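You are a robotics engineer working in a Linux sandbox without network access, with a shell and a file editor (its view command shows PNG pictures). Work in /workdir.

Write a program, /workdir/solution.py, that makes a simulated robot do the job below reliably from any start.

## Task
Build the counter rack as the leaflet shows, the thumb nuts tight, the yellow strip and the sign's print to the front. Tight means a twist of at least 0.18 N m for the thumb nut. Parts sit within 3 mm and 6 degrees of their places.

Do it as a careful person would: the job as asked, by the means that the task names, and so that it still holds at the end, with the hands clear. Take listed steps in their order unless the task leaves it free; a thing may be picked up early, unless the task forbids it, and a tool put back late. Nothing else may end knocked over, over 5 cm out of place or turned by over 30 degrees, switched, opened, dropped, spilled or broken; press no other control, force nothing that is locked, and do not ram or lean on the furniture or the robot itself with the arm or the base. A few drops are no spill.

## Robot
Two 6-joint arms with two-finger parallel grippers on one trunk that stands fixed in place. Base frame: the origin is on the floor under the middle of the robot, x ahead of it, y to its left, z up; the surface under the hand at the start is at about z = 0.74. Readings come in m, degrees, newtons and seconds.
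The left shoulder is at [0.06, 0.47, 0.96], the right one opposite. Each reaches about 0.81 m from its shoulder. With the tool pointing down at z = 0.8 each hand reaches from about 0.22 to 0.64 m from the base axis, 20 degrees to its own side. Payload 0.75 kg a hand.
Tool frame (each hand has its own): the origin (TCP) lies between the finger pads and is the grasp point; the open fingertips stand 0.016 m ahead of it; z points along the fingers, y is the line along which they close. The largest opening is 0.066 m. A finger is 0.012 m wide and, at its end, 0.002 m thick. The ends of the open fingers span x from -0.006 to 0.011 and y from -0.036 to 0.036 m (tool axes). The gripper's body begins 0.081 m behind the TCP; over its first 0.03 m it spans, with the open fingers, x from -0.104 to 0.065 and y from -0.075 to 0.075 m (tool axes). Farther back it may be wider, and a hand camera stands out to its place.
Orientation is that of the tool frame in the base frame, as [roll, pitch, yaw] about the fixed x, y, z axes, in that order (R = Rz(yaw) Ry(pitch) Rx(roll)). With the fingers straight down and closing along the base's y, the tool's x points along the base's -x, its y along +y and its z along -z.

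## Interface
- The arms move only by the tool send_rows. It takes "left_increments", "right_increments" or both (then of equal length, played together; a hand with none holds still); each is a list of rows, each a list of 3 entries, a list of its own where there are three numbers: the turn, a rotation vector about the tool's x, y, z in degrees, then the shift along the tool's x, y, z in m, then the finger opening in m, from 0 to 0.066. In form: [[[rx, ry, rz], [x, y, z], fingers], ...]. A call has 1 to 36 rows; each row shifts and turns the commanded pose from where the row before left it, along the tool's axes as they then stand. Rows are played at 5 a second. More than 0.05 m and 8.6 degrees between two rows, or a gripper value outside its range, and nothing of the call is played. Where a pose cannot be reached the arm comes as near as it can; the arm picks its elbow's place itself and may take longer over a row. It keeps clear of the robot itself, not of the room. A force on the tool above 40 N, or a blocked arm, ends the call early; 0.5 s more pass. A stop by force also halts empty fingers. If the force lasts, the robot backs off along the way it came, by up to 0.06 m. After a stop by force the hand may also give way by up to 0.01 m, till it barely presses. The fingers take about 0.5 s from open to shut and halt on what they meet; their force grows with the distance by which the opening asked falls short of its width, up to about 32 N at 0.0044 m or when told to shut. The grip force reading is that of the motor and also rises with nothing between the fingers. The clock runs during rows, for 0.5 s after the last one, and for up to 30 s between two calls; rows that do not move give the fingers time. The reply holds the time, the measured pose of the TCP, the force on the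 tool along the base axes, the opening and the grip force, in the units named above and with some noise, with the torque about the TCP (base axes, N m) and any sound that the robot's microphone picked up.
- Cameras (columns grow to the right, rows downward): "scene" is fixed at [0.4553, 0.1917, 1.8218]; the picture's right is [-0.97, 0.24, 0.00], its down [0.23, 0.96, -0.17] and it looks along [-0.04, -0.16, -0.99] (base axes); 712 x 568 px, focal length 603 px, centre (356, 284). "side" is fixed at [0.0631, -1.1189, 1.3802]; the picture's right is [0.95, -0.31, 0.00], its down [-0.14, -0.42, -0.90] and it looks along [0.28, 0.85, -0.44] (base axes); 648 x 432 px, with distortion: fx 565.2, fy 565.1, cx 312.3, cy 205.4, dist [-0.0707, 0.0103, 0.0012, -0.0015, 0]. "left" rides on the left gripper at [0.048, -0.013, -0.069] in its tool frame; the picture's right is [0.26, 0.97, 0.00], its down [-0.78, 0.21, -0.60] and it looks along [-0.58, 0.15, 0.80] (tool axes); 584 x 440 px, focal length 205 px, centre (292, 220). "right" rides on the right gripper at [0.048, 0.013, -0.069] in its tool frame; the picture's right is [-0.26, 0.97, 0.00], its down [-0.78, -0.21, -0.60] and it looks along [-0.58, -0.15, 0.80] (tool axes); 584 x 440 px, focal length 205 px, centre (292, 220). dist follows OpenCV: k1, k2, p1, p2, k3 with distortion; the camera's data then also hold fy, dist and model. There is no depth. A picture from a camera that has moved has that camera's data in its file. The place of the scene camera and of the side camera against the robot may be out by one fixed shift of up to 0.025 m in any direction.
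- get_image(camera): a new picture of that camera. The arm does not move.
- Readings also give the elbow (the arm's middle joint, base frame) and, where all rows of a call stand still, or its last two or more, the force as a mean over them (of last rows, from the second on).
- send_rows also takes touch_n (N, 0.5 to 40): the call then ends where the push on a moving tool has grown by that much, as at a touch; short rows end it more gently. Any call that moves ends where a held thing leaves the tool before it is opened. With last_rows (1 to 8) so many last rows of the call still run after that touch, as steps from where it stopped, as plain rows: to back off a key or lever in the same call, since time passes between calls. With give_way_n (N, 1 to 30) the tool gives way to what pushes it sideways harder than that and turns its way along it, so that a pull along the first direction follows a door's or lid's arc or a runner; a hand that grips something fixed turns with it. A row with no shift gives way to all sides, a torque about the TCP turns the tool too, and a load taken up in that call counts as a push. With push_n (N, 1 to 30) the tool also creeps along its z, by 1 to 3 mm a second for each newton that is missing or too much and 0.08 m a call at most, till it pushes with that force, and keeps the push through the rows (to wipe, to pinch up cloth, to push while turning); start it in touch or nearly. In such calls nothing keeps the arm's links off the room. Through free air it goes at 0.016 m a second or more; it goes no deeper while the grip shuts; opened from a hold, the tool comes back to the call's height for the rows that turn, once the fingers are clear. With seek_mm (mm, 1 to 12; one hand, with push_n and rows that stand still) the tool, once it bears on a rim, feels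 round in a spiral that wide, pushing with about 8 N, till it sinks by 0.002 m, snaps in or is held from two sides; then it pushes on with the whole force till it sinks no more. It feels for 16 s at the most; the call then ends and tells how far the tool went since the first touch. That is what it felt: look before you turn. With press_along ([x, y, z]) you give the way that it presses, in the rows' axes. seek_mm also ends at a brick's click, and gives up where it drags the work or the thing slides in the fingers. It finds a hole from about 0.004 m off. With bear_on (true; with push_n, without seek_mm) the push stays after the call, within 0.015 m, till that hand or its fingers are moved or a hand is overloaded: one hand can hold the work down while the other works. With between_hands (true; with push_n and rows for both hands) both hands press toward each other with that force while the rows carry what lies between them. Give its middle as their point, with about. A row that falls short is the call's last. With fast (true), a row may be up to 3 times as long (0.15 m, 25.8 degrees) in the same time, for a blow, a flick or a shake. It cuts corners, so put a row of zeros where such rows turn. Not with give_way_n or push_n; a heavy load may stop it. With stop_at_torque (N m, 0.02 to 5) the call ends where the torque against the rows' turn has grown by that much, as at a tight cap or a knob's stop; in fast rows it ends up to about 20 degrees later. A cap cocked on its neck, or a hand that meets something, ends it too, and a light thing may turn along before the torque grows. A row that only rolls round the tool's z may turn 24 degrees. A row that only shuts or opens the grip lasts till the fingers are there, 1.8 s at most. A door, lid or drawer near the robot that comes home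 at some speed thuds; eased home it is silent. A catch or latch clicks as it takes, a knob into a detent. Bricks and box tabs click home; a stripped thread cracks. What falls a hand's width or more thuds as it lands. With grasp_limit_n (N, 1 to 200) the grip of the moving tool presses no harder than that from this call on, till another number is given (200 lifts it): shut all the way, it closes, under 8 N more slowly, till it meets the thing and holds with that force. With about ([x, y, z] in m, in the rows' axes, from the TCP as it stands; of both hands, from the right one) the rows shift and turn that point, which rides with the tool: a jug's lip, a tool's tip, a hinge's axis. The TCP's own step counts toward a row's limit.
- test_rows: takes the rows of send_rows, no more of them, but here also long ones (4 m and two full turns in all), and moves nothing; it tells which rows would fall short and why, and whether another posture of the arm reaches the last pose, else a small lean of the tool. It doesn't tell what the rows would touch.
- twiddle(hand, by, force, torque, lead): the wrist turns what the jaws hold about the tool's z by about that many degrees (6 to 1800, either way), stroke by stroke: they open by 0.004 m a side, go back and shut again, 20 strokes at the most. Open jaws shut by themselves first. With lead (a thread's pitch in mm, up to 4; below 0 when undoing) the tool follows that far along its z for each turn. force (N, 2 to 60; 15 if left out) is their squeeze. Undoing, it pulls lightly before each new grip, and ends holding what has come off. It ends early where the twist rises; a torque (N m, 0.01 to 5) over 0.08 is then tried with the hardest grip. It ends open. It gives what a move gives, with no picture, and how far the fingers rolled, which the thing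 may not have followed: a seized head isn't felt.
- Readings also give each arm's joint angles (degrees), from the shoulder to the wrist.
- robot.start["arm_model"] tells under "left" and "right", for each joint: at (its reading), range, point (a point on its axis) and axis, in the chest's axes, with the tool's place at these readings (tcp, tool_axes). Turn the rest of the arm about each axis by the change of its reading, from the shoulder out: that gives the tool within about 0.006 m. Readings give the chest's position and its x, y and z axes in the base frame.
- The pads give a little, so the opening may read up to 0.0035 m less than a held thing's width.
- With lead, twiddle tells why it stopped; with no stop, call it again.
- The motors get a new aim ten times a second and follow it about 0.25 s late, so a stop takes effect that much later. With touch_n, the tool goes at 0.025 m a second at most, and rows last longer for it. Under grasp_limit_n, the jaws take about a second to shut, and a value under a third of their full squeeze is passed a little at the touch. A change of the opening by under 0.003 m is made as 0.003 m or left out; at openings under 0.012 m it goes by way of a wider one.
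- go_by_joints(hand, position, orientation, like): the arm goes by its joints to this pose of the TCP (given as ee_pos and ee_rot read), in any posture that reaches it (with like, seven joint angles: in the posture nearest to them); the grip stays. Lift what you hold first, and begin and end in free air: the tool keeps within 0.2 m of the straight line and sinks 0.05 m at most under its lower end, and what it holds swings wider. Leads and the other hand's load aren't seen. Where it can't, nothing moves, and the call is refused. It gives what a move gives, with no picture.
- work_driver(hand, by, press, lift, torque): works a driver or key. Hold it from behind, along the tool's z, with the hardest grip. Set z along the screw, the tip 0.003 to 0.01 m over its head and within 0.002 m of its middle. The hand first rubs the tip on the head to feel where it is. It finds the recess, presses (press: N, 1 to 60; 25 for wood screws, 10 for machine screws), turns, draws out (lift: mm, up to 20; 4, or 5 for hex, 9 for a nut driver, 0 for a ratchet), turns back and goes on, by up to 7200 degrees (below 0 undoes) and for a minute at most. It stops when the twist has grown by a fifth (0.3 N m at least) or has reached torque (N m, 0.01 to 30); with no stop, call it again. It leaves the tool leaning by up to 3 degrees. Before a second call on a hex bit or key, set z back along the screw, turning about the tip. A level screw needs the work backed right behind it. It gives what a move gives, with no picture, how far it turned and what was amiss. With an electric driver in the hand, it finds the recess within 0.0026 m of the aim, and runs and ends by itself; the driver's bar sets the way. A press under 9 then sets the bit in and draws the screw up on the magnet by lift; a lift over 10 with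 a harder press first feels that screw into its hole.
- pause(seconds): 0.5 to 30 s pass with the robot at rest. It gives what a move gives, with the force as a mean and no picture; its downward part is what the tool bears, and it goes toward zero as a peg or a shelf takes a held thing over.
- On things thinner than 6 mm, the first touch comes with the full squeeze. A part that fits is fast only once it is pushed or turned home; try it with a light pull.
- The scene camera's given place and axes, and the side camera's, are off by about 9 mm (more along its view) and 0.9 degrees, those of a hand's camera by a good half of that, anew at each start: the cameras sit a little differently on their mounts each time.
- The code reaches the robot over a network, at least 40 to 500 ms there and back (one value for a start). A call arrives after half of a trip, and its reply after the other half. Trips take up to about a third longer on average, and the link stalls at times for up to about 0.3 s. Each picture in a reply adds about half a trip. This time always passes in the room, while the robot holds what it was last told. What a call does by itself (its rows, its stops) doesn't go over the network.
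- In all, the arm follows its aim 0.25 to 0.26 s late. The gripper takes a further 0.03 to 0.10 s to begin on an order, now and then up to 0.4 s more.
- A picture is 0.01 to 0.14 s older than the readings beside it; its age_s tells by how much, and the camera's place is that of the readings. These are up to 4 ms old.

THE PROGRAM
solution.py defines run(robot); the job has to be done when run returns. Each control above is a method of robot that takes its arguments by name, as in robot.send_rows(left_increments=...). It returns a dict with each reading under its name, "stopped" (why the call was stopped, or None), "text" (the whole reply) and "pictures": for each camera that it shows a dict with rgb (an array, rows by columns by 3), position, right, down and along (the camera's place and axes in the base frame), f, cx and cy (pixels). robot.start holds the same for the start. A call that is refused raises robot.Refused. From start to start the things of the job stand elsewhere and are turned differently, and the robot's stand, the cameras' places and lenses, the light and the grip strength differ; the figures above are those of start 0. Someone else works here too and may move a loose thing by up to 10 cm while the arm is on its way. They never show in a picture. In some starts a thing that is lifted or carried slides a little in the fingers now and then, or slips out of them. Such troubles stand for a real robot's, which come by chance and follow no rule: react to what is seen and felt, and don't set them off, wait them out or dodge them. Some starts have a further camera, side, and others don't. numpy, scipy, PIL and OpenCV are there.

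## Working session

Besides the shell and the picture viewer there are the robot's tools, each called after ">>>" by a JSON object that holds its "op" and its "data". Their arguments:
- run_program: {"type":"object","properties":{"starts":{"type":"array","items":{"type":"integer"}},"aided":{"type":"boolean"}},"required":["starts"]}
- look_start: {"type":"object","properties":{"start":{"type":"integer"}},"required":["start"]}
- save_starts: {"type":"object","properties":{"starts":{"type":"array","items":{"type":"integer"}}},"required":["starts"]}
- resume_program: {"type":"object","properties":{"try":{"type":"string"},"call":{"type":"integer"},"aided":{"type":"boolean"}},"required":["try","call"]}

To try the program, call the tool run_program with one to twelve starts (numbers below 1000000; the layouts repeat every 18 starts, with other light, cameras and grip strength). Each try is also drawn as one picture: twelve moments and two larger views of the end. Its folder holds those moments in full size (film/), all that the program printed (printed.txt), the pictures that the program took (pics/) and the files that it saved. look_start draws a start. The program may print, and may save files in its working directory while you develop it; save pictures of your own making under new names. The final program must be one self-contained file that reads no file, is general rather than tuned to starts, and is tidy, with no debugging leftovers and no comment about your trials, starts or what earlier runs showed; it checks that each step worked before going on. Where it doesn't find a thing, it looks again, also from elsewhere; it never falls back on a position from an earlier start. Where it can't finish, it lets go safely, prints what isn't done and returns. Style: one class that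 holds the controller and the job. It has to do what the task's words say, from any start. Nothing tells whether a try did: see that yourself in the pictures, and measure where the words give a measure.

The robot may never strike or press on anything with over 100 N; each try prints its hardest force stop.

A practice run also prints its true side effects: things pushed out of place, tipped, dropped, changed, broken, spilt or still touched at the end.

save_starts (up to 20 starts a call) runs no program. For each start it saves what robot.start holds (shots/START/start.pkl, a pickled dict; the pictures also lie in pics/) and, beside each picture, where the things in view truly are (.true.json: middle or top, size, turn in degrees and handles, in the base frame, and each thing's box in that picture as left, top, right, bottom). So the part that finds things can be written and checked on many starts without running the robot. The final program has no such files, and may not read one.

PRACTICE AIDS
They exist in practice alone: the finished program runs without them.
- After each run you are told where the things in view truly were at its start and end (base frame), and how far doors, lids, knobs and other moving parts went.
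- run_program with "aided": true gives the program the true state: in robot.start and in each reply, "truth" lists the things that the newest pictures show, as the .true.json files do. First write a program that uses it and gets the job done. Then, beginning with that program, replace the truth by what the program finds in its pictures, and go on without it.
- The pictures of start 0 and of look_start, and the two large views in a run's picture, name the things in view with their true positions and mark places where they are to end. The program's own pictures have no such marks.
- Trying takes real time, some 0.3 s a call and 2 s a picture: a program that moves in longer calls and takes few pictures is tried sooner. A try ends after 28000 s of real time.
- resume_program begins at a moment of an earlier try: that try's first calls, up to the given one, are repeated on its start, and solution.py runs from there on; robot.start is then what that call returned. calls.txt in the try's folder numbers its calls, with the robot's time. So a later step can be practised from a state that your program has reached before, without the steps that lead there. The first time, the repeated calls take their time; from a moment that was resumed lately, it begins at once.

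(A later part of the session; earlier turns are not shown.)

>>> {"op": "run_program", "data": {"starts": [50,66,72,55,29,73,74,75,76,77,78,79], "aided": true}}

```text
start 50: the program ran to its end; ended at 2175 s after 869 calls; force stops 0; side effects: none; picture: runs/037_start50/film.png
truly, at the start (base frame, m): rack base middle [0.488, 0.13, 0.759], turned -90.0 degrees; top pan middle [0.421, 0.465, 0.751], turned -87.0 degrees; rack post middle [0.533, -0.071, 0.819], turned -90.0 degrees; rack post middle [0.533, -0.127, 0.819], turned -90.0 degrees; rack post middle [0.533, -0.183, 0.819], turned -90.0 degrees; rack post middle [0.533, -0.239, 0.819], turned -90.0 degrees; wire guard middle [0.554, 0.407, 0.779], turned -93.0 degrees; price sign middle [0.607, 0.404, 0.787], turned -93.0 degrees; thumb nut middle [0.45, -0.048, 0.765], turned 50.0 degrees; thumb nut middle [0.448, -0.127, 0.765], turned 90.0 degrees; thumb nut middle [0.448, -0.183, 0.765], turned 90.0 degrees; thumb nut middle [0.448, -0.239, 0.765], turned 90.0 degrees; post board middle [0.488, -0.155, 0.752], turned -90.0 degrees; sign board middle [0.579, 0.406, 0.757], turned -93.0 degrees
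truly, at the end (base frame, m): rack base middle [0.349, 0.097, 0.759], turned -89.0 degrees; top pan middle [0.349, 0.096, 0.892], turned -89.0 degrees; rack post middle [0.395, 0.193, 0.825], turned 119.0 degrees; rack post middle [0.3, 0.191, 0.825], turned -11.0 degrees; rack post middle [0.4, 0.002, 0.825], turned -118.0 degrees; rack post middle [0.302, 0.001, 0.825], turned -56.0 degrees; wire guard middle [0.281, 0.095, 0.785], turned -89.0 degrees; price sign middle [0.42, 0.097, 0.921], turned -89.0 degrees; thumb nut middle [0.3, 0.191, 0.899], turned 114.0 degrees; thumb nut middle [0.395, 0.193, 0.899], turned 10.0 degrees; thumb nut middle [0.302, 0.001, 0.899], turned 152.0 degrees; thumb nut middle [0.4, 0.002, 0.899], turned 54.0 degrees
the top pan: the pan doesn't go into its place
The rack is built.
real 4237 cpu 478 calls 869

start 66: the program ran to its end; ended at 1590 s after 660 calls; force stops 0; side effects: none; picture: runs/037_start66/film.png
truly, at the start (base frame, m): rack base middle [0.488, 0.03, 0.759], turned -90.0 degrees; top pan middle [0.423, 0.391, 0.751], turned -86.0 degrees; rack post middle [0.533, -0.171, 0.819], turned -90.0 degrees; rack post middle [0.533, -0.227, 0.819], turned -90.0 degrees; rack post middle [0.533, -0.283, 0.819], turned -90.0 degrees; rack post middle [0.533, -0.339, 0.819], turned -90.0 degrees; wire guard middle [0.558, 0.31, 0.779], turned -90.0 degrees; price sign middle [0.611, 0.31, 0.787], turned -90.0 degrees; thumb nut middle [0.406, -0.144, 0.765], turned -22.0 degrees; thumb nut middle [0.447, -0.202, 0.765], turned -75.0 degrees; thumb nut middle [0.463, -0.274, 0.765], turned -175.0 degrees; thumb nut middle [0.456, -0.362, 0.765], turned 25.0 degrees; post board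 middle [0.488, -0.255, 0.752], turned -90.0 degrees
truly, at the end (base frame, m): rack base middle [0.389, 0.009, 0.759], turned -90.0 degrees; top pan middle [0.388, 0.009, 0.892], turned -90.0 degrees; rack post middle [0.437, 0.103, 0.825], turned 0.0 degrees; rack post middle [0.342, 0.104, 0.825], turned -31.0 degrees; rack post middle [0.436, -0.086, 0.825], turned -83.0 degrees; rack post middle [0.34, -0.086, 0.825], turned -118.0 degrees; wire guard middle [0.321, 0.009, 0.785], turned -91.0 degrees; price sign middle [0.459, 0.009, 0.921], turned -90.0 degrees; thumb nut middle [0.436, -0.086, 0.899], turned -44.0 degrees; thumb nut middle [0.437, 0.103, 0.899], turned -85.0 degrees; thumb nut middle [0.342, 0.104, 0.899], turned 164.0 degrees; thumb nut middle [0.34, -0.086, 0.899], turned 81.0 degrees
The rack is built.
real 2864 cpu 172 calls 660

start 72: the program ran to its end; ended at 1865 s after 719 calls; force stops 0; side effects: none; picture: runs/037_start72/film.png
truly, at the start (base frame, m): rack base middle [0.438, 0.03, 0.759], turned -90.0 degrees; top pan middle [0.345, 0.331, 0.751], turned 97.0 degrees; rack post middle [0.483, -0.171, 0.819], turned -90.0 degrees; rack post middle [0.483, -0.227, 0.819], turned -90.0 degrees; rack post middle [0.483, -0.283, 0.819], turned -90.0 degrees; rack post middle [0.483, -0.339, 0.819], turned -90.0 degrees; wire guard middle [0.502, 0.315, 0.779], turned -97.0 degrees; price sign middle [0.554, 0.308, 0.787], turned -97.0 degrees; thumb nut middle [0.377, -0.127, 0.757], turned -148.0 degrees; thumb nut middle [0.398, -0.227, 0.765], turned 90.0 degrees; thumb nut middle [0.398, -0.283, 0.765], turned 90.0 degrees; thumb nut middle [0.359, -0.423, 0.755], turned 85.0 degrees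; post board middle [0.438, -0.255, 0.752], turned -90.0 degrees; counter rack leaflet middle [0.748, 0.03, 0.873], turned -90.0 degrees
truly, at the end (base frame, m): rack base middle [0.4, 0.016, 0.759], turned -95.0 degrees; top pan middle [0.399, 0.015, 0.892], turned -94.0 degrees; rack post middle [0.455, 0.107, 0.825], turned 9.0 degrees; rack post middle [0.36, 0.113, 0.825], turned -12.0 degrees; rack post middle [0.44, -0.082, 0.825], turned -120.0 degrees; rack post middle [0.344, -0.075, 0.825], turned -61.0 degrees; wire guard middle [0.332, 0.021, 0.785], turned -95.0 degrees; price sign middle [0.471, 0.009, 0.921], turned -94.0 degrees; thumb nut middle [0.44, -0.082, 0.899], turned -157.0 degrees; thumb nut middle [0.455, 0.107, 0.899], turned -128.0 degrees; thumb nut middle [0.36, 0.113, 0.899], turned -73.0 degrees; thumb nut middle [0.344, -0.075, 0.899], turned -104.0 degrees
nut 1: the top pan isn't where it was
The rack is built.
real 3475 cpu 258 calls 719

start 55: the program ran to its end; ended at 2576 s after 1147 calls; force stops 0; side effects: none; picture: runs/037_start55/film.png
truly, at the start (base frame, m): rack base middle [0.488, 0.03, 0.759], turned -90.0 degrees; top pan middle [0.409, 0.32, 0.751], turned -104.0 degrees; rack post middle [0.533, -0.171, 0.819], turned -90.0 degrees; rack post middle [0.533, -0.227, 0.819], turned -90.0 degrees; rack post middle [0.533, -0.283, 0.819], turned -90.0 degrees; rack post middle [0.533, -0.339, 0.819], turned -90.0 degrees; wire guard middle [0.558, 0.31, 0.779], turned -90.0 degrees; price sign middle [0.611, 0.31, 0.787], turned -90.0 degrees; thumb nut middle [0.468, -0.172, 0.765], turned -110.0 degrees; thumb nut middle [0.464, -0.222, 0.765], turned 63.0 degrees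; thumb nut middle [0.448, -0.283, 0.765], turned 90.0 degrees; thumb nut middle [0.448, -0.339, 0.765], turned 90.0 degrees; post board middle [0.488, -0.255, 0.752], turned -90.0 degrees; sign board middle [0.583, 0.31, 0.757], turned -90.0 degrees
truly, at the end (base frame, m): rack base middle [0.413, 0.014, 0.759], turned -94.0 degrees; top pan middle [0.412, 0.022, 0.899], turned -96.0 degrees; rack post middle [0.468, 0.109, 0.825], turned -10.0 degrees; rack post middle [0.374, 0.116, 0.825], turned -31.0 degrees; rack post middle [0.453, -0.084, 0.825], turned -156.0 degrees; rack post middle [0.358, -0.077, 0.825], turned -86.0 degrees; wire guard middle [0.345, 0.019, 0.785], turned -94.0 degrees; price sign middle [0.611, 0.31, 0.787], turned -90.0 degrees; thumb nut middle [0.359, 0.077, 0.901], turned 161.0 degrees; thumb nut middle [0.468, 0.114, 0.9], turned -27.0 degrees; thumb nut middle [0.375, 0.12, 0.9], turned 89.0 degrees; thumb nut middle [0.447, -0.337, 0.765], turned 88.0 degrees
the base: stopped in row 11 (right hand): the held thing left the tool; the commanded pose is now the measured one
nut 1: stopped in row 3 (left hand): the held thing left the tool; the commanded pose is now the measured one
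nut 2: a nut isn't where it was
nut 2: a nut isn't where it was
nut 2: a nut isn't where it was
nut 2: a nut isn't where it was
nut 3: the nut doesn't slip onto the stud
nut 3: the nut doesn't slip onto the stud
nut 3: the nut doesn't slip onto the stud
nut 3: the top pan isn't where it was
nut 3: the top pan isn't where it was
Not done: nut 3, nut 4, the sign
real 4406 cpu 474 calls 1147

start 29: the program ran to its end; ended at 1782 s after 766 calls; force stops 0; side effects: none; picture: runs/037_start29/film.png
truly, at the start (base frame, m): rack base middle [0.427, 0.042, 0.759], turned -81.0 degrees; top pan middle [0.43, 0.382, 0.751], turned -90.0 degrees; rack post middle [0.533, -0.171, 0.819], turned -90.0 degrees; rack post middle [0.533, -0.227, 0.819], turned -90.0 degrees; rack post middle [0.533, -0.283, 0.819], turned -90.0 degrees; rack post middle [0.533, -0.339, 0.819], turned -90.0 degrees; wire guard middle [0.569, 0.359, 0.779], turned -86.0 degrees; price sign middle [0.622, 0.363, 0.787], turned -86.0 degrees; thumb nut middle [0.465, -0.094, 0.755], turned -103.0 degrees; thumb nut middle [0.456, -0.203, 0.765], turned -153.0 degrees; thumb nut middle [0.446, -0.271, 0.765], turned -99.0 degrees; thumb nut middle [0.45, -0.352, 0.765], turned 78.0 degrees; post board middle [0.488, -0.255, 0.752], turned -90.0 degrees; sign board middle [0.594, 0.361, 0.757], turned -86.0 degrees
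truly, at the end (base frame, m): rack base middle [0.4, 0.014, 0.759], turned -90.0 degrees; top pan middle [0.401, 0.015, 0.892], turned -89.0 degrees; rack post middle [0.447, 0.109, 0.825], turned 0.0 degrees; rack post middle [0.352, 0.109, 0.825], turned -27.0 degrees; rack post middle [0.448, -0.08, 0.825], turned -132.0 degrees; rack post middle [0.352, -0.081, 0.825], turned -100.0 degrees; wire guard middle [0.332, 0.014, 0.785], turned -90.0 degrees; price sign middle [0.472, 0.015, 0.921], turned -90.0 degrees; thumb nut middle [0.448, -0.08, 0.899], turned -93.0 degrees; thumb nut middle [0.447, 0.109, 0.899], turned -14.0 degrees; thumb nut middle [0.352, 0.109, 0.899], turned -126.0 degrees; thumb nut middle [0.352, -0.081, 0.899], turned 63.0 degrees
The rack is built.
real 3269 cpu 237 calls 766

start 73: the program ran to its end; ended at 1737 s after 732 calls; force stops 0; side effects: none; picture: runs/037_start73/film.png
truly, at the start (base frame, m): rack base middle [0.488, 0.03, 0.759], turned -90.0 degrees; top pan middle [0.409, 0.32, 0.751], turned -104.0 degrees; rack post middle [0.533, -0.171, 0.819], turned -90.0 degrees; rack post middle [0.533, -0.227, 0.819], turned -90.0 degrees; rack post middle [0.533, -0.283, 0.819], turned -90.0 degrees; rack post middle [0.533, -0.339, 0.819], turned -90.0 degrees; wire guard middle [0.558, 0.31, 0.779], turned -90.0 degrees; price sign middle [0.611, 0.31, 0.787], turned -90.0 degrees; thumb nut middle [0.468, -0.172, 0.765], turned -110.0 degrees; thumb nut middle [0.464, -0.222, 0.765], turned 63.0 degrees; thumb nut middle [0.448, -0.283, 0.765], turned 90.0 degrees; thumb nut middle [0.448, -0.339, 0.765], turned 90.0 degrees; post board middle [0.488, -0.255, 0.752], turned -90.0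 degrees; sign board middle [0.583, 0.31, 0.757], turned -90.0 degrees
truly, at the end (base frame, m): rack base middle [0.407, 0.014, 0.759], turned -90.0 degrees; top pan middle [0.408, 0.013, 0.892], turned -90.0 degrees; rack post middle [0.454, 0.109, 0.825], turned -5.0 degrees; rack post middle [0.359, 0.109, 0.825], turned -30.0 degrees; rack post middle [0.454, -0.081, 0.825], turned -179.0 degrees; rack post middle [0.358, -0.081, 0.825], turned -75.0 degrees; wire guard middle [0.34, 0.014, 0.785], turned -90.0 degrees; price sign middle [0.478, 0.013, 0.921], turned -89.0 degrees; thumb nut middle [0.359, 0.109, 0.899], turned -58.0 degrees; thumb nut middle [0.454, 0.109, 0.899], turned -23.0 degrees; thumb nut middle [0.358, -0.081, 0.899], turned 160.0 degrees; thumb nut middle [0.455, -0.081, 0.899], turned -73.0 degrees
nut 3: the nut doesn't slip onto the stud
The rack is built.
real 3296 cpu 173 calls 732

start 74: the program ran to its end; ended at 1582 s after 666 calls; force stops 0; side effects: none; picture: runs/037_start74/film.png
truly, at the start (base frame, m): rack base middle [0.468, 0.025, 0.759], turned 90.0 degrees; top pan middle [0.458, 0.314, 0.751], turned -104.0 degrees; rack post middle [0.582, -0.176, 0.819], turned -90.0 degrees; rack post middle [0.582, -0.232, 0.819], turned -90.0 degrees; rack post middle [0.582, -0.287, 0.819], turned -90.0 degrees; rack post middle [0.581, -0.343, 0.819], turned -90.0 degrees; wire guard middle [0.619, 0.36, 0.779], turned -94.0 degrees; price sign middle [0.672, 0.356, 0.787], turned -94.0 degrees; thumb nut middle [0.515, -0.172, 0.765], turned 161.0 degrees; thumb nut middle [0.497, -0.231, 0.765], turned 90.0 degrees; thumb nut middle [0.504, -0.28, 0.765], turned -108.0 degrees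; thumb nut middle [0.503, -0.358, 0.765], turned -37.0 degrees
truly, at the end (base frame, m): rack base middle [0.409, 0.009, 0.759], turned -90.0 degrees; top pan middle [0.41, 0.009, 0.892], turned -90.0 degrees; rack post middle [0.457, 0.103, 0.825], turned -21.0 degrees; rack post middle [0.362, 0.103, 0.825], turned -17.0 degrees; rack post middle [0.457, -0.085, 0.825], turned 61.0 degrees; rack post middle [0.361, -0.085, 0.825], turned -3.0 degrees; wire guard middle [0.341, 0.008, 0.785], turned -90.0 degrees; price sign middle [0.481, 0.01, 0.921], turned -89.0 degrees; thumb nut middle [0.457, -0.085, 0.899], turned 21.0 degrees; thumb nut middle [0.457, 0.103, 0.899], turned 95.0 degrees; thumb nut middle [0.362, 0.103, 0.899], turned 125.0 degrees; thumb nut middle [0.361, -0.084, 0.9], turned 58.0 degrees
The rack is built.
real 2889 cpu 186 calls 666

start 75: the program ran to its end; ended at 1462 s after 618 calls; force stops 0; side effects: none; picture: runs/037_start75/film.png
truly, at the start (base frame, m): rack base middle [0.488, 0.03, 0.759], turned -90.0 degrees; top pan middle [0.4, 0.32, 0.751], turned 94.0 degrees; rack post middle [0.526, -0.17, 0.819], turned -92.0 degrees; rack post middle [0.524, -0.226, 0.819], turned -92.0 degrees; rack post middle [0.522, -0.282, 0.819], turned -92.0 degrees; rack post middle [0.52, -0.338, 0.819], turned -92.0 degrees; wire guard middle [0.567, 0.357, 0.779], turned -97.0 degrees; price sign middle [0.619, 0.35, 0.787], turned -97.0 degrees; thumb nut middle [0.423, -0.15, 0.765], turned 180.0 degrees; thumb nut middle [0.439, -0.223, 0.765], turned 88.0 degrees; thumb nut middle [0.437, -0.279, 0.765], turned 88.0 degrees; thumb nut middle [0.435, -0.335, 0.765], turned 88.0 degrees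; post board middle [0.478, -0.253, 0.752], turned -92.0 degrees; sign board middle [0.592, 0.353, 0.757], turned -97.0 degrees
truly, at the end (base frame, m): rack base middle [0.388, 0.016, 0.759], turned -91.0 degrees; top pan middle [0.388, 0.015, 0.892], turned -90.0 degrees; rack post middle [0.438, 0.11, 0.825], turned 0.0 degrees; rack post middle [0.342, 0.112, 0.825], turned -21.0 degrees; rack post middle [0.434, -0.08, 0.825], turned -126.0 degrees; rack post middle [0.337, -0.078, 0.825], turned -82.0 degrees; wire guard middle [0.32, 0.018, 0.785], turned -91.0 degrees; price sign middle [0.459, 0.015, 0.921], turned -90.0 degrees; thumb nut middle [0.337, -0.078, 0.899], turned -162.0 degrees; thumb nut middle [0.438, 0.11, 0.899], turned -143.0 degrees; thumb nut middle [0.342, 0.112, 0.899], turned 63.0 degrees; thumb nut middle [0.434, -0.08, 0.899], turned 98.0 degrees
The rack is built.
real 2848 cpu 178 calls 618

start 76: the program ran to its end; ended at 1531 s after 626 calls; force stops 0; side effects: none; picture: runs/037_start76/film.png
truly, at the start (base frame, m): rack base middle [0.355, 0.111, 0.759], turned -88.0 degrees; top pan middle [0.331, 0.383, 0.751], turned -93.0 degrees; rack post middle [0.433, -0.121, 0.819], turned -90.0 degrees; rack post middle [0.433, -0.177, 0.819], turned -90.0 degrees; rack post middle [0.433, -0.233, 0.819], turned -90.0 degrees; rack post middle [0.433, -0.289, 0.819], turned -90.0 degrees; wire guard middle [0.488, 0.435, 0.779], turned -100.0 degrees; price sign middle [0.54, 0.425, 0.787], turned -100.0 degrees; thumb nut middle [0.357, -0.111, 0.765], turned 81.0 degrees; thumb nut middle [0.365, -0.184, 0.765], turned 111.0 degrees; thumb nut middle [0.348, -0.233, 0.765], turned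 90.0 degrees; thumb nut middle [0.348, -0.289, 0.765], turned 90.0 degrees; post board middle [0.388, -0.205, 0.752], turned -90.0 degrees; sign board middle [0.512, 0.43, 0.757], turned -100.0 degrees; counter rack leaflet middle [0.698, 0.08, 0.873], turned -90.0 degrees
truly, at the end (base frame, m): rack base middle [0.322, 0.081, 0.759], turned -88.0 degrees; top pan middle [0.322, 0.079, 0.892], turned -89.0 degrees; rack post middle [0.366, 0.177, 0.825], turned 131.0 degrees; rack post middle [0.272, 0.174, 0.825], turned 42.0 degrees; rack post middle [0.372, -0.013, 0.825], turned -97.0 degrees; rack post middle [0.276, -0.015, 0.825], turned -47.0 degrees; wire guard middle [0.254, 0.078, 0.785], turned -88.0 degrees; price sign middle [0.392, 0.08, 0.921], turned -89.0 degrees; thumb nut middle [0.276, -0.015, 0.899], turned -3.0 degrees; thumb nut middle [0.366, 0.177, 0.899], turned 8.0 degrees; thumb nut middle [0.272, 0.174, 0.899], turned 81.0 degrees; thumb nut middle [0.372, -0.013, 0.899], turned 76.0 degrees; sign board middle [0.515, 0.43, 0.757], turned -100.0 degrees
The rack is built.
real 2858 cpu 180 calls 626

start 77: the program ran to its end; ended at 1590 s after 648 calls; force stops 0; side effects: none; picture: runs/037_start77/film.png
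truly, at the start (base frame, m): rack base middle [0.419, 0.039, 0.759], turned -113.0 degrees; top pan middle [0.402, 0.333, 0.751], turned -85.0 degrees; rack post middle [0.533, -0.171, 0.819], turned -90.0 degrees; rack post middle [0.533, -0.227, 0.819], turned -90.0 degrees; rack post middle [0.533, -0.283, 0.819], turned -90.0 degrees; rack post middle [0.533, -0.339, 0.819], turned -90.0 degrees; wire guard middle [0.553, 0.311, 0.779], turned -93.0 degrees; price sign middle [0.606, 0.308, 0.787], turned -93.0 degrees; thumb nut middle [0.463, -0.157, 0.765], turned -139.0 degrees; thumb nut middle [0.456, -0.222, 0.765], turned 175.0 degrees; thumb nut middle [0.448, -0.283, 0.765], turned 90.0 degrees; thumb nut middle [0.46, -0.366, 0.765], turned 54.0 degrees; post board middle [0.488, -0.255, 0.752], turned -90.0 degrees
truly, at the end (base frame, m): rack base middle [0.401, 0.018, 0.759], turned -94.0 degrees; top pan middle [0.4, 0.017, 0.892], turned -94.0 degrees; rack post middle [0.455, 0.11, 0.825], turned -10.0 degrees; rack post middle [0.36, 0.116, 0.825], turned -16.0 degrees; rack post middle [0.441, -0.079, 0.825], turned -174.0 degrees; rack post middle [0.345, -0.073, 0.825], turned -62.0 degrees; wire guard middle [0.333, 0.023, 0.785], turned -94.0 degrees; price sign middle [0.467, 0.012, 0.921], turned -94.0 degrees; thumb nut middle [0.455, 0.11, 0.899], turned -93.0 degrees; thumb nut middle [0.36, 0.116, 0.899], turned 23.0 degrees; thumb nut middle [0.345, -0.073, 0.899], turned 140.0 degrees; thumb nut middle [0.441, -0.079, 0.899], turned 42.0 degrees
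The rack is built.
real 2842 cpu 180 calls 648

start 78: the program ran to its end; ended at 1935 s after 859 calls; force stops 0; side effects: none; picture: runs/037_start78/film.png
truly, at the start (base frame, m): rack base middle [0.404, 0.092, 0.759], turned -91.0 degrees; top pan middle [0.359, 0.409, 0.751], turned -79.0 degrees; rack post middle [0.472, -0.122, 0.819], turned -87.0 degrees; rack post middle [0.476, -0.177, 0.819], turned -87.0 degrees; rack post middle [0.479, -0.233, 0.819], turned -87.0 degrees; rack post middle [0.482, -0.289, 0.819], turned -87.0 degrees; wire guard middle [0.522, 0.411, 0.779], turned -87.0 degrees; price sign middle [0.575, 0.414, 0.787], turned -87.0 degrees; thumb nut middle [0.388, -0.126, 0.765], turned 93.0 degrees; thumb nut middle [0.391, -0.182, 0.765], turned 93.0 degrees; thumb nut middle [0.394, -0.238, 0.765], turned 93.0 degrees; thumb nut middle [0.417, -0.31, 0.765], turned -112.0 degrees; post board middle [0.432, -0.208, 0.752], turned -87.0 degrees; sign board middle [0.547, 0.413, 0.757], turned -87.0 degrees
truly, at the end (base frame, m): rack base middle [0.329, 0.062, 0.759], turned -89.0 degrees; top pan middle [0.329, 0.06, 0.892], turned -89.0 degrees; rack post middle [0.376, 0.158, 0.825], turned 0.0 degrees; rack post middle [0.281, 0.156, 0.825], turned 19.0 degrees; rack post middle [0.378, -0.032, 0.825], turned -100.0 degrees; rack post middle [0.282, -0.034, 0.825], turned -70.0 degrees; wire guard middle [0.261, 0.061, 0.785], turned -89.0 degrees; price sign middle [0.4, 0.062, 0.921], turned -89.0 degrees; thumb nut middle [0.282, -0.034, 0.899], turned 27.0 degrees; thumb nut middle [0.376, 0.158, 0.899], turned -150.0 degrees; thumb nut middle [0.281, 0.156, 0.899], turned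 93.0 degrees; thumb nut middle [0.378, -0.032, 0.899], turned 107.0 degrees
nut 2: the nut doesn't slip onto the stud
nut 2: the nut doesn't slip onto the stud
The rack is built.
real 3489 cpu 205 calls 859

start 79: the program ran to its end; ended at 1687 s after 692 calls; force stops 0; side effects: none; picture: runs/037_start79/film.png
truly, at the start (base frame, m): rack base middle [0.488, 0.08, 0.759], turned -90.0 degrees; top pan middle [0.391, 0.353, 0.751], turned -89.0 degrees; rack post middle [0.52, -0.119, 0.819], turned -87.0 degrees; rack post middle [0.523, -0.175, 0.819], turned -87.0 degrees; rack post middle [0.526, -0.23, 0.819], turned -87.0 degrees; rack post middle [0.528, -0.286, 0.819], turned -87.0 degrees; wire guard middle [0.587, 0.402, 0.779], turned -75.0 degrees; price sign middle [0.638, 0.416, 0.787], turned -75.0 degrees; thumb nut middle [0.435, -0.123, 0.765], turned 93.0 degrees; thumb nut middle [0.438, -0.179, 0.765], turned 93.0 degrees; thumb nut middle [0.457, -0.237, 0.765], turned 117.0 degrees; thumb nut middle [0.444, -0.291, 0.765], turned 93.0 degrees; post board middle [0.479, -0.205, 0.752], turned -87.0 degrees; sign board middle [0.611, 0.409, 0.757], turned -75.0 degrees
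truly, at the end (base frame, m): rack base middle [0.364, 0.048, 0.759], turned -91.0 degrees; top pan middle [0.364, 0.049, 0.892], turned -91.0 degrees; rack post middle [0.412, 0.143, 0.825], turned -19.0 degrees; rack post middle [0.318, 0.143, 0.825], turned -19.0 degrees; rack post middle [0.411, -0.047, 0.825], turned -114.0 degrees; rack post middle [0.315, -0.047, 0.825], turned -49.0 degrees; wire guard middle [0.296, 0.049, 0.785], turned -91.0 degrees; price sign middle [0.432, 0.048, 0.921], turned -91.0 degrees; thumb nut middle [0.411, -0.046, 0.899], turned -62.0 degrees; thumb nut middle [0.412, 0.143, 0.899], turned 159.0 degrees; thumb nut middle [0.318, 0.143, 0.899], turned 96.0 degrees; thumb nut middle [0.315, -0.047, 0.899], turned 125.0 degrees
The rack is built.
real 3018 cpu 190 calls 692
```

```bash
cd /workdir; grep FAULT runs/037_start*/log.txt | cut -c1-200; echo; cat tmp/t84.py; echo; ls runs/037_start55 | grep -v '^v\|^s[0-9]' ; grep -n "" runs/037_start55/log.txt | sed -n 1,140p | cut -c1-220
```

```text
runs/037_start50/log.txt:[420] FAULT the pan doesn't go into its place ['fit_pan', 'mount', 'insert']
runs/037_start55/log.txt:[84] FAULT stopped in row 11 (right hand): the held thing left the tool; the commanded pose is now the measured one ['place_base', 'slide_base', 'slide_base', 'follow', 'play'
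runs/037_start55/log.txt:[444] FAULT stopped in row 3 (left hand): the held thing left the tool; the commanded pose is now the measured one ['fit_nut', 'tighten', 'draw_tight', 'send']
runs/037_start55/log.txt:[490] FAULT a nut isn't where it was ['fit_nut', 'start_nut', 'fetch_nut', 'examine_nut', 'call', 'examine_nut']
runs/037_start55/log.txt:[502] FAULT a nut isn't where it was ['fit_nut', 'start_nut', 'fetch_nut', 'examine_nut', 'call', 'examine_nut']
runs/037_start55/log.txt:[519] FAULT a nut isn't where it was ['fit_nut', 'start_nut', 'fetch_nut', 'examine_nut', 'call', 'examine_nut']
runs/037_start55/log.txt:[554] FAULT a nut isn't where it was ['fit_nut', 'start_nut', 'fetch_nut', 'examine_nut', 'call', 'examine_nut']
runs/037_start55/log.txt:[875] FAULT the nut doesn't slip onto the stud ['fit_nut', 'start_nut', 'slip_on']
runs/037_start55/log.txt:[1007] FAULT the nut doesn't slip onto the stud ['fit_nut', 'start_nut', 'slip_on']
runs/037_start55/log.txt:[1116] FAULT the nut doesn't slip onto the stud ['fit_nut', 'start_nut', 'slip_on']
runs/037_start55/log.txt:[1132] FAULT the top pan isn't where it was ['fit_nut', 'start_nut', 'slip_on', 'sight_stud']
runs/037_start55/log.txt:[1139] FAULT the top pan isn't where it was ['fit_nut', 'start_nut', 'slip_on', 'sight_stud']
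runs/037_start72/log.txt:[377] FAULT the top pan isn't where it was ['fit_nut', 'start_nut', 'slip_on', 'sight_stud']
runs/037_start73/log.txt:[549] FAULT the nut doesn't slip onto the stud ['fit_nut', 'start_nut', 'slip_on']
runs/037_start78/log.txt:[479] FAULT the nut doesn't slip onto the stud ['fit_nut', 'start_nut', 'slip_on']
runs/037_start78/log.txt:[567] FAULT the nut doesn't slip onto the stud ['fit_nut', 'start_nut', 'slip_on']

import glob,pickle,re,numpy as np
for r in sorted(glob.glob('/workdir/runs/03[56]_start*')):
    L=open(r+'/log.txt').read().split('\n'); C={c[0]:c for c in pickle.load(open(r+'/calls.pkl','rb'))}; S=[]; last=-9; free=[]
    for l in L:
        m=re.match(r'\[(\d+)\]\s+twist (\S+)',l)
        if m:
            n=int(m.group(1))
            if n>last+1: S.append([n]); 
            S[-1].append(float(m.group(2))); last=n
    if S:
        h=lambda n:'left' if 'left_increments' in C[n][2] else 'right'
        print(r[-11:],' | '.join('%s %.0fN %.1f n%d %s'%(h(s[0])[0],C[s[0]][3][h(s[0])+'_gripper_force'],C[s[0]][3][h(s[0])+'_opening']*1e3,len(s)-1,' '.join('%d'%(x*100) for x in s[1:][-3:])) for s in S))

calls.pkl
calls.txt
ck_clearingthehands.pkl
ck_findingtheparts.pkl
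ck_nut1.pkl
ck_nut2.pkl
ck_nut3.pkl
ck_post1.pkl
ck_post2.pkl
ck_post3.pkl
ck_post4.pkl
ck_sortingthenuts.pkl
ck_thebase.pkl
ck_theguard.pkl
ck_thetoppan.pkl
film
film.png
log.txt
pics
printed.txt
solution.py
1:[0] ===== finding the parts t 0 cpu 1
2:[7] SURVEY edge 0.264 leaflet [0.688 0.034] [('base', [-10, -3, 0, -1]), ('pan', [-6, -3, 0, -1]), ('post board', [-13, -3, 0, -1]), ('sign board', [0.393, 0.645, 0.757]), ('nut', [-14, -8, 0]), ('nut', [-14, -7, 0]), 
3:[26]   fit [None] base 436 0.94 strain 3.6 [-0.  -0.   8.2 -1.   0.6  0. ] sd [0.3 0.2 1.5]
4:[31] SURVEY edge 0.276 leaflet [0.692 0.04 ] [('base', [-4, -1, 0, 1]), ('pan', [-5, -3, 0, 0]), ('post board', [0, -2, 0, 1]), ('sign board', [0.574, 0.306, 0.757]), ('nut', [1, -6, 0]), ('nut', [0, -5, 0]), ('nut', [
5:[31] CHECKPOINT findingtheparts
6:[31] ===== sorting the nuts t 102.4 cpu 39
7:[35] nut examined True [-6, -1, 0] tilt 0 [([0.448, -0.339, 0.765], 90.0, 0, [0.75, 0.781])]
8:[39] nut examined True [-6, -2, 1] tilt 0 [([0.448, -0.283, 0.765], 90.0, 0, [0.75, 0.781])]
9:[43] nut examined True [-5, -2, 0] tilt 0 [([0.464, -0.222, 0.765], 63.0, 0, [0.75, 0.781])]
10:[47] nut examined True [-5, -1, 0] tilt 0 [([0.468, -0.172, 0.765], -110.0, 0, [0.75, 0.781])]
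11:[47] PICK nut right cost 1.8 lean 10 10 [  39.   38.   90.   -9.   45. -135.] [ 29.  25. 119.  -0.  47.  -1.] to [ 0.34  -0.316  0.74 ]
12:[49]   fit ['right'] nut 27 0.84 strain 0.3 [ 0.1 -0.9 -0.1 -0.  -0.   0. ] sd [0.5 0.3 1.4]
13:[50] settle right True 0 [-0.5  0.2 -0.7] -> [-0.5  0.2 -0.7] [-0.2 -0.  -0. ]
14:[54]   fit ['right'] nut 21 1.0 strain 0.9 [-0.2 -0.4 -0.4 -0.9  1.  -0.1] sd [0.5 0.4 0.9]
15:[54]   held [ 0.7 -0.2  0.3 -1.  -1.1 -0. ] open 0.0263 [([0.47, -0.171, 0.783], -110.0, 0, [0.768, 0.799])]
16:[56]   fit ['right'] nut 19 0.9 strain 0.8 [-0.7  0.2 -0.1  0.2  1.4  0. ] sd [0.5 0.4 0.9]
17:[65] nut examined True [-5, -1, -1] tilt 0 [([0.346, -0.315, 0.755], 100.0, 0, [0.74, 0.771])]
18:[65] CHECKPOINT sortingthenuts
19:[65] ===== the base t 187.2 cpu 60
20:[67]   fit ['left'] base 286 0.94 strain 0.4 [ 0.8 -1.3 -0.1 -0.  -0.1 -0.2] sd [0.1 0.1 0.2]
21:[67]   fit ['left'] base 251 0.81 strain 0.6 [-0.8  1.2 -0.2  0.1  0.2 -0.3] sd [0.1 0.1 0.2]
22:[67] PINS 9 9 [((-0.095, 0.048), 12, 0.39), ((0.095, -0.048), 0, 0.6)]
23:[69]   fit ['left'] base 107 0.91 strain 0.8 [ 0.7  1.7 -0.8  0.2 -0.1  0.3] sd [0.2 0.2 0.5]
24:[71] settle left True 1 [-0.6  1.3 -0.3] -> [ 0.5 -0.2 -1.3] [ 0.1 -0.2 -0.1]
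25:[72]   fit ['left'] base 86 0.93 strain 0.7 [0.6 0.1 1.4 0.1 0.  0.1] sd [0.2 0.3 0.6]
26:[75]   fit ['right'] base 242 0.81 strain 1.0 [-1.8 -1.6  0.9 -0.3  0.2 -0.1] sd [0.1 0.1 0.2]
27:[78] settle right True 2 [-1.3  0.3 -1.6] -> [-0.2  0.6  1.1] [ 0.3 -0.1  0.2]
28:[79]   fit ['right'] base 232 0.83 strain 0.4 [-0.1  0.3  0.5  0.1  0.  -0.1] sd [0.1 0.1 0.2]
29:[84] STOP send_rows stopped in row 11 (right hand): the held thing left the tool; the commanded pose is now the measured one
30:[84] FAULT stopped in row 11 (right hand): the held thing left the tool; the commanded pose is now the measured one ['place_base', 'slide_base', 'slide_base', 'follow', 'play', 'send']
31:[97] SURVEY edge 0.276 leaflet [0.692 0.04 ] [('base', [-4, -2, 0, 0]), ('pan', [-5, -3, 0, 0]), ('post board', [-1, -2, 0, 1]), ('sign board', [0.568, 0.307, 0.757]), ('nut', [-6, -1, 0]), ('nut', [-6, -2, 1]), ('nut
32:[100]   fit ['left'] base 261 0.88 strain 0.5 [ 0.1 -0.9 -0.4 -0.1 -0.1 -0.2] sd [0.1 0.1 0.2]
33:[100]   fit ['left'] base 231 0.75 strain 0.5 [-0.1  0.8 -0.5  0.1  0.1 -0.2] sd [0.1 0.1 0.2]
34:[100] PINS 5 5 [((-0.095, 0.048), 0, 0.6), ((0.095, -0.048), 0, 0.6)]
35:[102]   fit ['left'] base 145 0.91 strain 0.9 [0.3 2.3 0.  0.3 0.1 0.5] sd [0.2 0.2 0.4]
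36:[103] settle left True 0 [-0.3  0.5 -0.3] -> [-0.3  0.5 -0.3] [ 0.3 -0.1  0.1]
37:[104]   fit ['left'] base 114 0.86 strain 0.5 [ 0.3 -0.5  0.  -0.2 -0.   0.2] sd [0.2 0.3 0.4]
38:[107]   fit ['right'] base 161 0.86 strain 1.6 [-0.9 -2.6  0.6 -0.5  0.3 -0.3] sd [0.1 0.1 0.3]
39:[109] settle right True 1 [-1.3  0.5 -1.3] -> [-0.6  0.4 -1. ] [0.1 0.1 0.2]
40:[110]   fit ['right'] base 122 0.84 strain 0.7 [ 0.2  0.2 -0.   0.1 -0.2 -0.1] sd [0.1 0.2 0.3]
41:[123] SLID [0, -2, 0, 0] 4 True [0.413 0.012] -94
42:[126] SURVEY edge 0.276 leaflet [0.692 0.04 ] [('base', [-3, -3, 0, 0]), ('pan', [-5, -3, 0, 0]), ('post board', [-1, -2, 0, 1]), ('sign board', [0.568, 0.308, 0.757]), ('nut', [-6, -1, 0]), ('nut', [-6, -2, 1]), ('nu
43:[129]   fit ['left'] base 265 0.92 strain 1.1 [-1.1 -2.3 -0.  -0.1 -0.3 -0.4] sd [0.1 0.1 0.1]
44:[129]   fit ['left'] base 237 0.78 strain 1.0 [ 1.   2.3  0.   0.2  0.3 -0.4] sd [0.1 0.1 0.2]
45:[129] CHECKPOINT thebase
46:[129] ===== the guard t 348.4 cpu 88
47:[131]   fit ['left'] signboard+ 219 0.72 strain 2.0 [ 0.9 10.4 -1.  -0.3  0.  -0.4] sd [0.1 0.3 0.3]
48:[131]   fit ['left'] signboard+ 101 0.45 strain 2.0 [ -0.6 -10.5  -1.1  -0.    0.3  -0.6] sd [0.2 0.8 0.9]
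49:[131] PICK guard left cost 0.1 lean 0 0 [-19.  44.  72.  -0.  65.  71.] [-58.  46.  67.  -0.  68.  36.] to [0.3396 0.0171 0.7561]
50:[133]   fit ['left'] signboard+ 183 0.74 strain 1.6 [-1.9  0.6  1.8  0.4  0.3  0.3] sd [0.2 0.2 0.5]
51:[133]   fit ['left'] guard 70 0.72 strain 0.9 [-0.3 -0.1 -0.  -0.2 -0.   0.2] sd [0.3 0.5 1.5]
52:[134] settle left True 0 [ 0.2  0.2 -1.3] -> [ 0.2  0.2 -1.3] [ 0.2  0.2 -0.2]
53:[138]   fit ['left'] guard 52 0.85 strain 0.9 [ 1.3  0.3 -0.2  0.4  0.1  0.2] sd [0.2 0.5 0.9]
54:[138]   held [-1.9 -0.1 -0.4 -0.4 -0.  -0.2] open 0.005 [([0.559, 0.311, 0.82], -90.0, 0, [0.791, 0.849])]
55:[140]   fit ['right'] base 244 0.59 strain 0.6 [ 0.5  1.1 -0.3  0.3 -0.5 -0.3] sd [0.2 0.5 0.3]
56:[141] WATCHER True [-0.2061  0.0008  0.1744] 48
57:[142]   fit ['left'] base 98 0.79 strain 1.9 [-2.4  2.7 -0.1  0.4  0.5  0.5] sd [0.3 0.3 0.6]
58:[143]   fit ['right'] base 278 0.73 strain 1.3 [-0.   0.6 -0.4 -0.2  0.1  0.2] sd [0.2 0.5 0.3]
59:[143]   fit ['left', 'right'] guard 138 0.7 strain 1.6 [ 1.1  0.4 -0.6  0.3 -0.3  0.2] sd [0.2 0.4 0.8]
60:[143]   fit ['left', 'right'] guard 138 0.69 strain 2.8 [ 2.4 -1.4 -6.1 -1.5 -1.3  0.2] sd [0.3 0.5 1.1]
61:[143]   fit ['left', 'right'] guard 138 0.69 strain 1.1 [ 1.1  0.4 -0.9  0.3 -0.3  0.2] sd [0.3 0.4 1.1]
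62:[143]   fit ['left', 'right'] guard 147 0.72 strain 2.1 [ 1.   0.6  4.2  0.2 -0.4  0.3] sd [0.3 0.5 1.1]
63:[143]   fit ['left', 'right'] guard 147 0.72 strain 3.6 [ 0.8  0.4  9.4 -0.1 -0.7  0.1] sd [0.3 0.5 1.1]
64:[143]   fit ['left', 'right'] guard 143 0.7 strain 5.3 [ 0.8  0.8 15.   0.1 -0.3  0.3] sd [0.3 0.5 1.1]
65:[147] settle left True 3 [-2.1  1.5 -2.4] -> [-0.4 -0.6  0.2] [-0.  -0.1  0.1]
66:[148]   fit ['left'] base 86 0.77 strain 1.1 [ 0.5 -0.4  0.2  0.3  0.2  0.1] sd [0.3 0.2 0.5]
67:[149]   fit ['right'] base 266 0.75 strain 0.8 [-0.1  0.5  0.   0.  -0.   0.2] sd [0.2 0.5 0.3]
68:[149]   fit ['left', 'right'] guard 161 0.81 strain 1.6 [ 1.1  0.4 -0.8  0.2 -0.2  0.3] sd [0.2 0.4 0.8]
69:[149]   fit ['left', 'right'] guard 149 0.74 strain 3.3 [ 2.6 -1.3 -7.2 -1.8 -2.   0.1] sd [0.3 0.4 1.1]
70:[149]   fit ['left', 'right'] guard 142 0.71 strain 2.3 [ 2.4 -1.5 -1.9 -2.1 -2.4 -0.1] sd [0.3 0.5 1. ]
71:[149]   fit ['left', 'right'] guard 146 0.73 strain 2.6 [ 1.9 -0.7  3.5 -1.5 -1.9  0.1] sd [0.4 0.6 1.1]
72:[149]   fit ['left', 'right'] guard 125 0.7 strain 1.7 [ 1.6  0.   2.3  0.2 -0.3  0.4] sd [0.5 0.8 1.2]
73:[149]   fit ['left', 'right'] guard 103 0.62 strain 0.6 [ 0.9  0.1  0.2 -0.  -0.5 -0.1] sd [0.5 0.9 1.2]
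74:[149] miss guard [-0.2  0.2 25.5 -0.2  0.1  0.1] TRUE (array([ -0.3, -67.2,  70. ]), 'tilt', 0, 'yaw', 0, [0.781, 0.839])
75:[153] LOWER 4 of 4 25.3 F [3.8, -4.7, 10.1]
76:[154]   fit ['left'] base 66 0.9 strain 0.4 [ 0.4 -0.3  0.6 -0.   0.   0. ] sd [0.5 0.4 0.8]
77:[155]   fit ['right'] base 285 0.78 strain 0.7 [ 0.   0.2 -0.5 -0.1 -0.   0.1] sd [0.2 0.5 0.3]
78:[155]   fit ['left', 'right'] guard 102 0.83 strain 1.2 [ 1.5  0.3 -0.2  0.3 -0.2  0.4] sd [0.4 0.7 0.8]
79:[155]   fit ['left', 'right'] guard 87 0.69 strain 2.4 [ 4.8 -1.7 -3.  -1.8 -4.8  0.2] sd [0.7 0.9 1.2]
80:[155]   fit ['left', 'right'] guard 103 0.84 strain 0.9 [ 1.3  0.5 -0.4  0.4 -0.   0.4] sd [0.6 0.9 1.3]
81:[155]   fit ['left', 'right'] guard 106 0.83 strain 1.9 [ 1.   0.8  4.6  0.4 -0.1  0.5] sd [0.6 1.  1.2]
82:[155]   fit ['left', 'right'] guard 102 0.84 strain 3.6 [0.6 1.1 9.6 0.5 0.1 0.6] sd [0.6 1.1 1.3]
83:[155]   fit ['left', 'right'] guard 40 0.34 strain 1.1 [-0.2  1.  -0.1  0.9  0.5 -0.1] sd [1.  1.4 1.5]
84:[155] miss guard [0.6 0.2 0.5 0.1 0.1 0.3] TRUE (array([ -0.3, -67.2,  45. ]), 'tilt', 0, 'yaw', 0, [0.756, 0.814])
85:[159]   fit ['right'] base 316 0.79 strain 0.5 [ 0.1 -0.4  0.2 -0.   0.   0.1] sd [0.2 0.4 0.3]
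86:[159]   fit ['right'] guard 108 0.87 strain 1.0 [ 0.1  0.3 -0.9 -0.4  0.2 -0. ] sd [0.3 0.8 0.5]
87:[159]   fit ['right'] guard 108 0.86 strain 1.0 [-0.4  0.1 -0.9  0.1  0.2 -0. ] sd [0.3 0.9 0.5]
88:[159] miss guard [ 0.1  0.3 -0.9 -0.4  0.2 -0. ] TRUE (array([  0.8, -68.1,  45. ]), 'tilt', 0, 'yaw', 0, [0.756, 0.814])
89:[159] CHECKPOINT theguard
90:[159] ===== post 1 t 407.7 cpu 102
91:[162]   fit ['right'] postboard+ 241 0.65 strain 1.1 [ 0.3 -4.9 -0.9 -0.1 -0.2 -0.2] sd [0.1 0.3 0.3]
92:[162]   fit ['right'] postboard+ 56 0.16 strain 3.1 [-5.9 -2.  -1.6  0.3  0.1 -5.5] sd [0.3 0.3 0.4]
93:[162] PICK post right cost 3.3 lean 40 41 [ 46.  47.  64. -42.  74. 105.] [55. 54. 50.  1. 36. -3.] to [0.4631 0.1053 0.7576]
94:[164]   fit ['right'] post 76 0.88 strain 1.6 [ 0.7  0.1  0.3 -0.3 -0.1  0. ] sd [1.2 1.  1.1]
95:[165] settle right True 0 [ 0.1  0.1 -1.7] -> [ 0.1  0.1 -1.7] [0.4 0.4 0. ]
96:[169]   fit ['right'] post 55 0.57 strain 0.8 [-1.  -0.3  0.2 -0.3  0.2  0.1] sd [0.5 0.2 0.7]
97:[169]   fit ['right'] post 47 0.57 strain 0.9 [ 2.8 -0.5 -0.3 -0.4 -2.6  0.3] sd [1.4 0.3 1.8]
98:[169]   fit ['right'] post 54 0.56 strain 0.5 [-1.  -0.1  0.3 -0.1 -0.3  0.1] sd [0.9 0.2 1.3]
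99:[169]   fit ['right'] post 53 0.58 strain 1.9 [-1.6 -0.2  5.4 -0.2  0.2  0.2] sd [0.9 0.2 1.2]
100:[169]   fit ['right'] post 41 0.47 strain 0.6 [ 0.9 -0.4  0.4 -0.2 -1.1  0.2] sd [1.4 0.3 2. ]
101:[169]   fit ['right'] post 42 0.58 strain 0.7 [ 1.  -0.4 -1.6 -0.3 -1.   0.2] sd [3.9 0.5 1.3]
102:[169]   held [-1.5 -0.2 -1.6 -0.3 -0.7  0.1] open 0.019 [([0.532, -0.171, 0.851], -90.0, 0, [0.782, 0.92])]
103:[171]   fit ['left'] base 151 0.72 strain 1.4 [ 3.2 -6.5 -2.  -1.2 -0.6 -1.2] sd [0.4 0.3 0.2]
104:[172] WATCHER True [-0.1093  0.141   0.092 ] 63
105:[173]   fit ['right'] base 25 0.89 strain 1.1 [ 2.9  2.7  0.1 -0.2 -0.1  0.2] sd [1.  1.3 1.9]
106:[174]   fit ['left'] base 148 0.69 strain 0.5 [-0.   0.1 -0.2 -0.1  0.   0.1] sd [0.3 0.3 0.2]
107:[174]   fit ['right', 'left'] post 118 0.71 strain 1.3 [-0.7 -0.1  0.5 -0.2  0.3  0.1] sd [0.5 0.2 0.7]
108:[174]   fit ['right', 'left'] post 105 0.63 strain 1.4 [ 0.5 -0.2 -3.8 -0.  -0.2  0. ] sd [0.9 0.2 1.4]
109:[174]   fit ['right', 'left'] post 111 0.66 strain 1.2 [-0.3 -0.2  1.  -0.3  0.1  0.2] sd [0.7 0.2 1. ]
110:[174]   fit ['right', 'left'] post 117 0.71 strain 2.4 [-1.3 -0.1  5.5 -0.2  0.4  0.1] sd [0.5 0.2 0.7]
111:[174]   fit ['right', 'left'] post 89 0.6 strain 1.2 [-0.6 -0.1  1.8 -0.   0.1  0. ] sd [0.9 0.2 1.4]
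112:[174]   fit ['right', 'left'] post 88 0.61 strain 1.2 [-0.9 -0.2 -1.7 -0.1  0.8  0.1] sd [1.  0.3 1.6]
113:[177] settle right True 2 [-0.1 -1.7 -4.3] -> [-0.5 -0.1 -1.2] [ 0.1 -0.   0.1]
114:[178]   fit ['right'] base 45 0.96 strain 0.8 [-0.3  0.4 -0.1 -0.1 -0.2  0.1] sd [0.8 0.9 1.7]
115:[179]   fit ['left'] base 157 0.74 strain 0.5 [-0.2  0.1  0.4  0.   0.1  0. ] sd [0.4 0.3 0.2]
116:[179]   fit ['right', 'left'] post 117 0.69 strain 1.3 [-0.3 -0.3  0.7 -0.3 -0.1  0.2] sd [0.5 0.2 0.7]
117:[179]   fit ['right', 'left'] post 114 0.67 strain 1.4 [ 0.7 -0.3 -3.8 -0.3 -0.5  0.2] sd [0.9 0.2 1.2]
118:[179]   fit ['right', 'left'] post 117 0.68 strain 1.1 [-0.1 -0.3  0.9 -0.4 -0.4  0.3] sd [0.7 0.2 0.9]
119:[179]   fit ['right', 'left'] post 114 0.67 strain 2.4 [-0.6 -0.2  6.1 -0.3 -0.5  0.2] sd [0.7 0.2 1. ]
120:[179]   fit ['right', 'left'] post 84 0.73 strain 1.1 [ 0.5 -0.3 -2.7 -0.2 -0.5  0.2] sd [1.2 0.3 1. ]
121:[179]   fit ['right', 'left'] post 83 0.75 strain 0.8 [ 0.4 -0.3 -1.5 -0.2 -0.6  0.2] sd [1.3 0.4 0.9]
122:[179] miss post [ 0.2 -0.3 26.  -0.1 -0.3 -0. ] TRUE (array([-94.6,  48.5, 110. ]), 'tilt', 0, 'yaw', 105, [0.781, 0.92])
123:[183] LOWER 4 of 4 25.6 F [-4.5, -4.5, 5.2]
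124:[184]   fit ['right'] base 52 0.96 strain 0.5 [ 0.  -0.3  0.4 -0.1 -0.1 -0.1] sd [0.9 0.9 1.5]
125:[185]   fit ['left'] base 142 0.7 strain 0.6 [ 0.4 -0.2 -0.2 -0.1  0.   0. ] sd [0.4 0.3 0.2]
126:[185]   fit ['right', 'left'] post 69 0.56 strain 1.1 [ 1.1 -0.4 -0.1 -0.4 -0.7  0.2] sd [1.1 0.3 0.7]
127:[185]   fit ['right', 'left'] post 69 0.6 strain 0.9 [ 1.5 -0.3 -1.1 -0.4 -1.5  0.3] sd [1.2 0.4 1.7]
128:[185]   fit ['right', 'left'] post 69 0.56 strain 1.1 [ 1.6 -0.5  0.5 -0.5 -1.5  0.4] sd [1.2 0.3 1.5]
129:[185]   fit ['right', 'left'] post 66 0.57 strain 1.4 [ 1.8 -0.6  2.6 -0.5 -1.6  0.4] sd [1.3 0.4 1.6]
130:[185]   fit ['right', 'left'] post 65 0.66 strain 0.6 [ 1.5 -0.  -0.1 -0.  -1.6  0. ] sd [1.4 0.5 0.5]
131:[185]   fit ['right', 'left'] post 63 0.72 strain 1.1 [ 1.7 -0.2  2.4 -0.2 -1.6  0.1] sd [1.4 0.5 0.8]
132:[185] miss post [-0.4  0.5 -1.5 -0.2 -0.4 -0. ] TRUE (array([-95.7,  49.4,  85. ]), 'tilt', 1, 'yaw', 105, [0.756, 0.894])
133:[189]   fit ['left'] base 135 0.66 strain 0.6 [ 0.2 -0.1  0.3  0.  -0.1  0. ] sd [0.4 0.3 0.2]
134:[189]   fit ['left'] post 54 0.73 strain 0.3 [-0.1  0.  -0.  -0.6  0.1  0. ] sd [0.4 1.  0.9]
135:[189]   fit ['left'] post 54 0.73 strain 0.6 [ 0.5 -0.1  0.  -0.   0.4 -0. ] sd [0.4 1.  1. ]
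136:[189] miss post [-0.1  0.  -0.  -0.6  0.1  0. ] TRUE (array([-94.6,  48.5,  85. ]), 'tilt', 0, 'yaw', 105, [0.756, 0.894])
137:[189] CHECKPOINT post1
138:[189] ===== post 2 t 468.4 cpu 115
139:[189] PICK post right cost 2.2 lean 30 30 [ 38.  34.  85. -35.  54.  86.] [63. 48. 56. -4. 46.  8.] to [0.3695 0.1083 0.7569]
140:[191]   fit ['right'] post 69 0.78 strain 0.6 [ 0.9 -0.  -0.5 -0.   0.1  0. ] sd [0.8 1.1 1.2]
```

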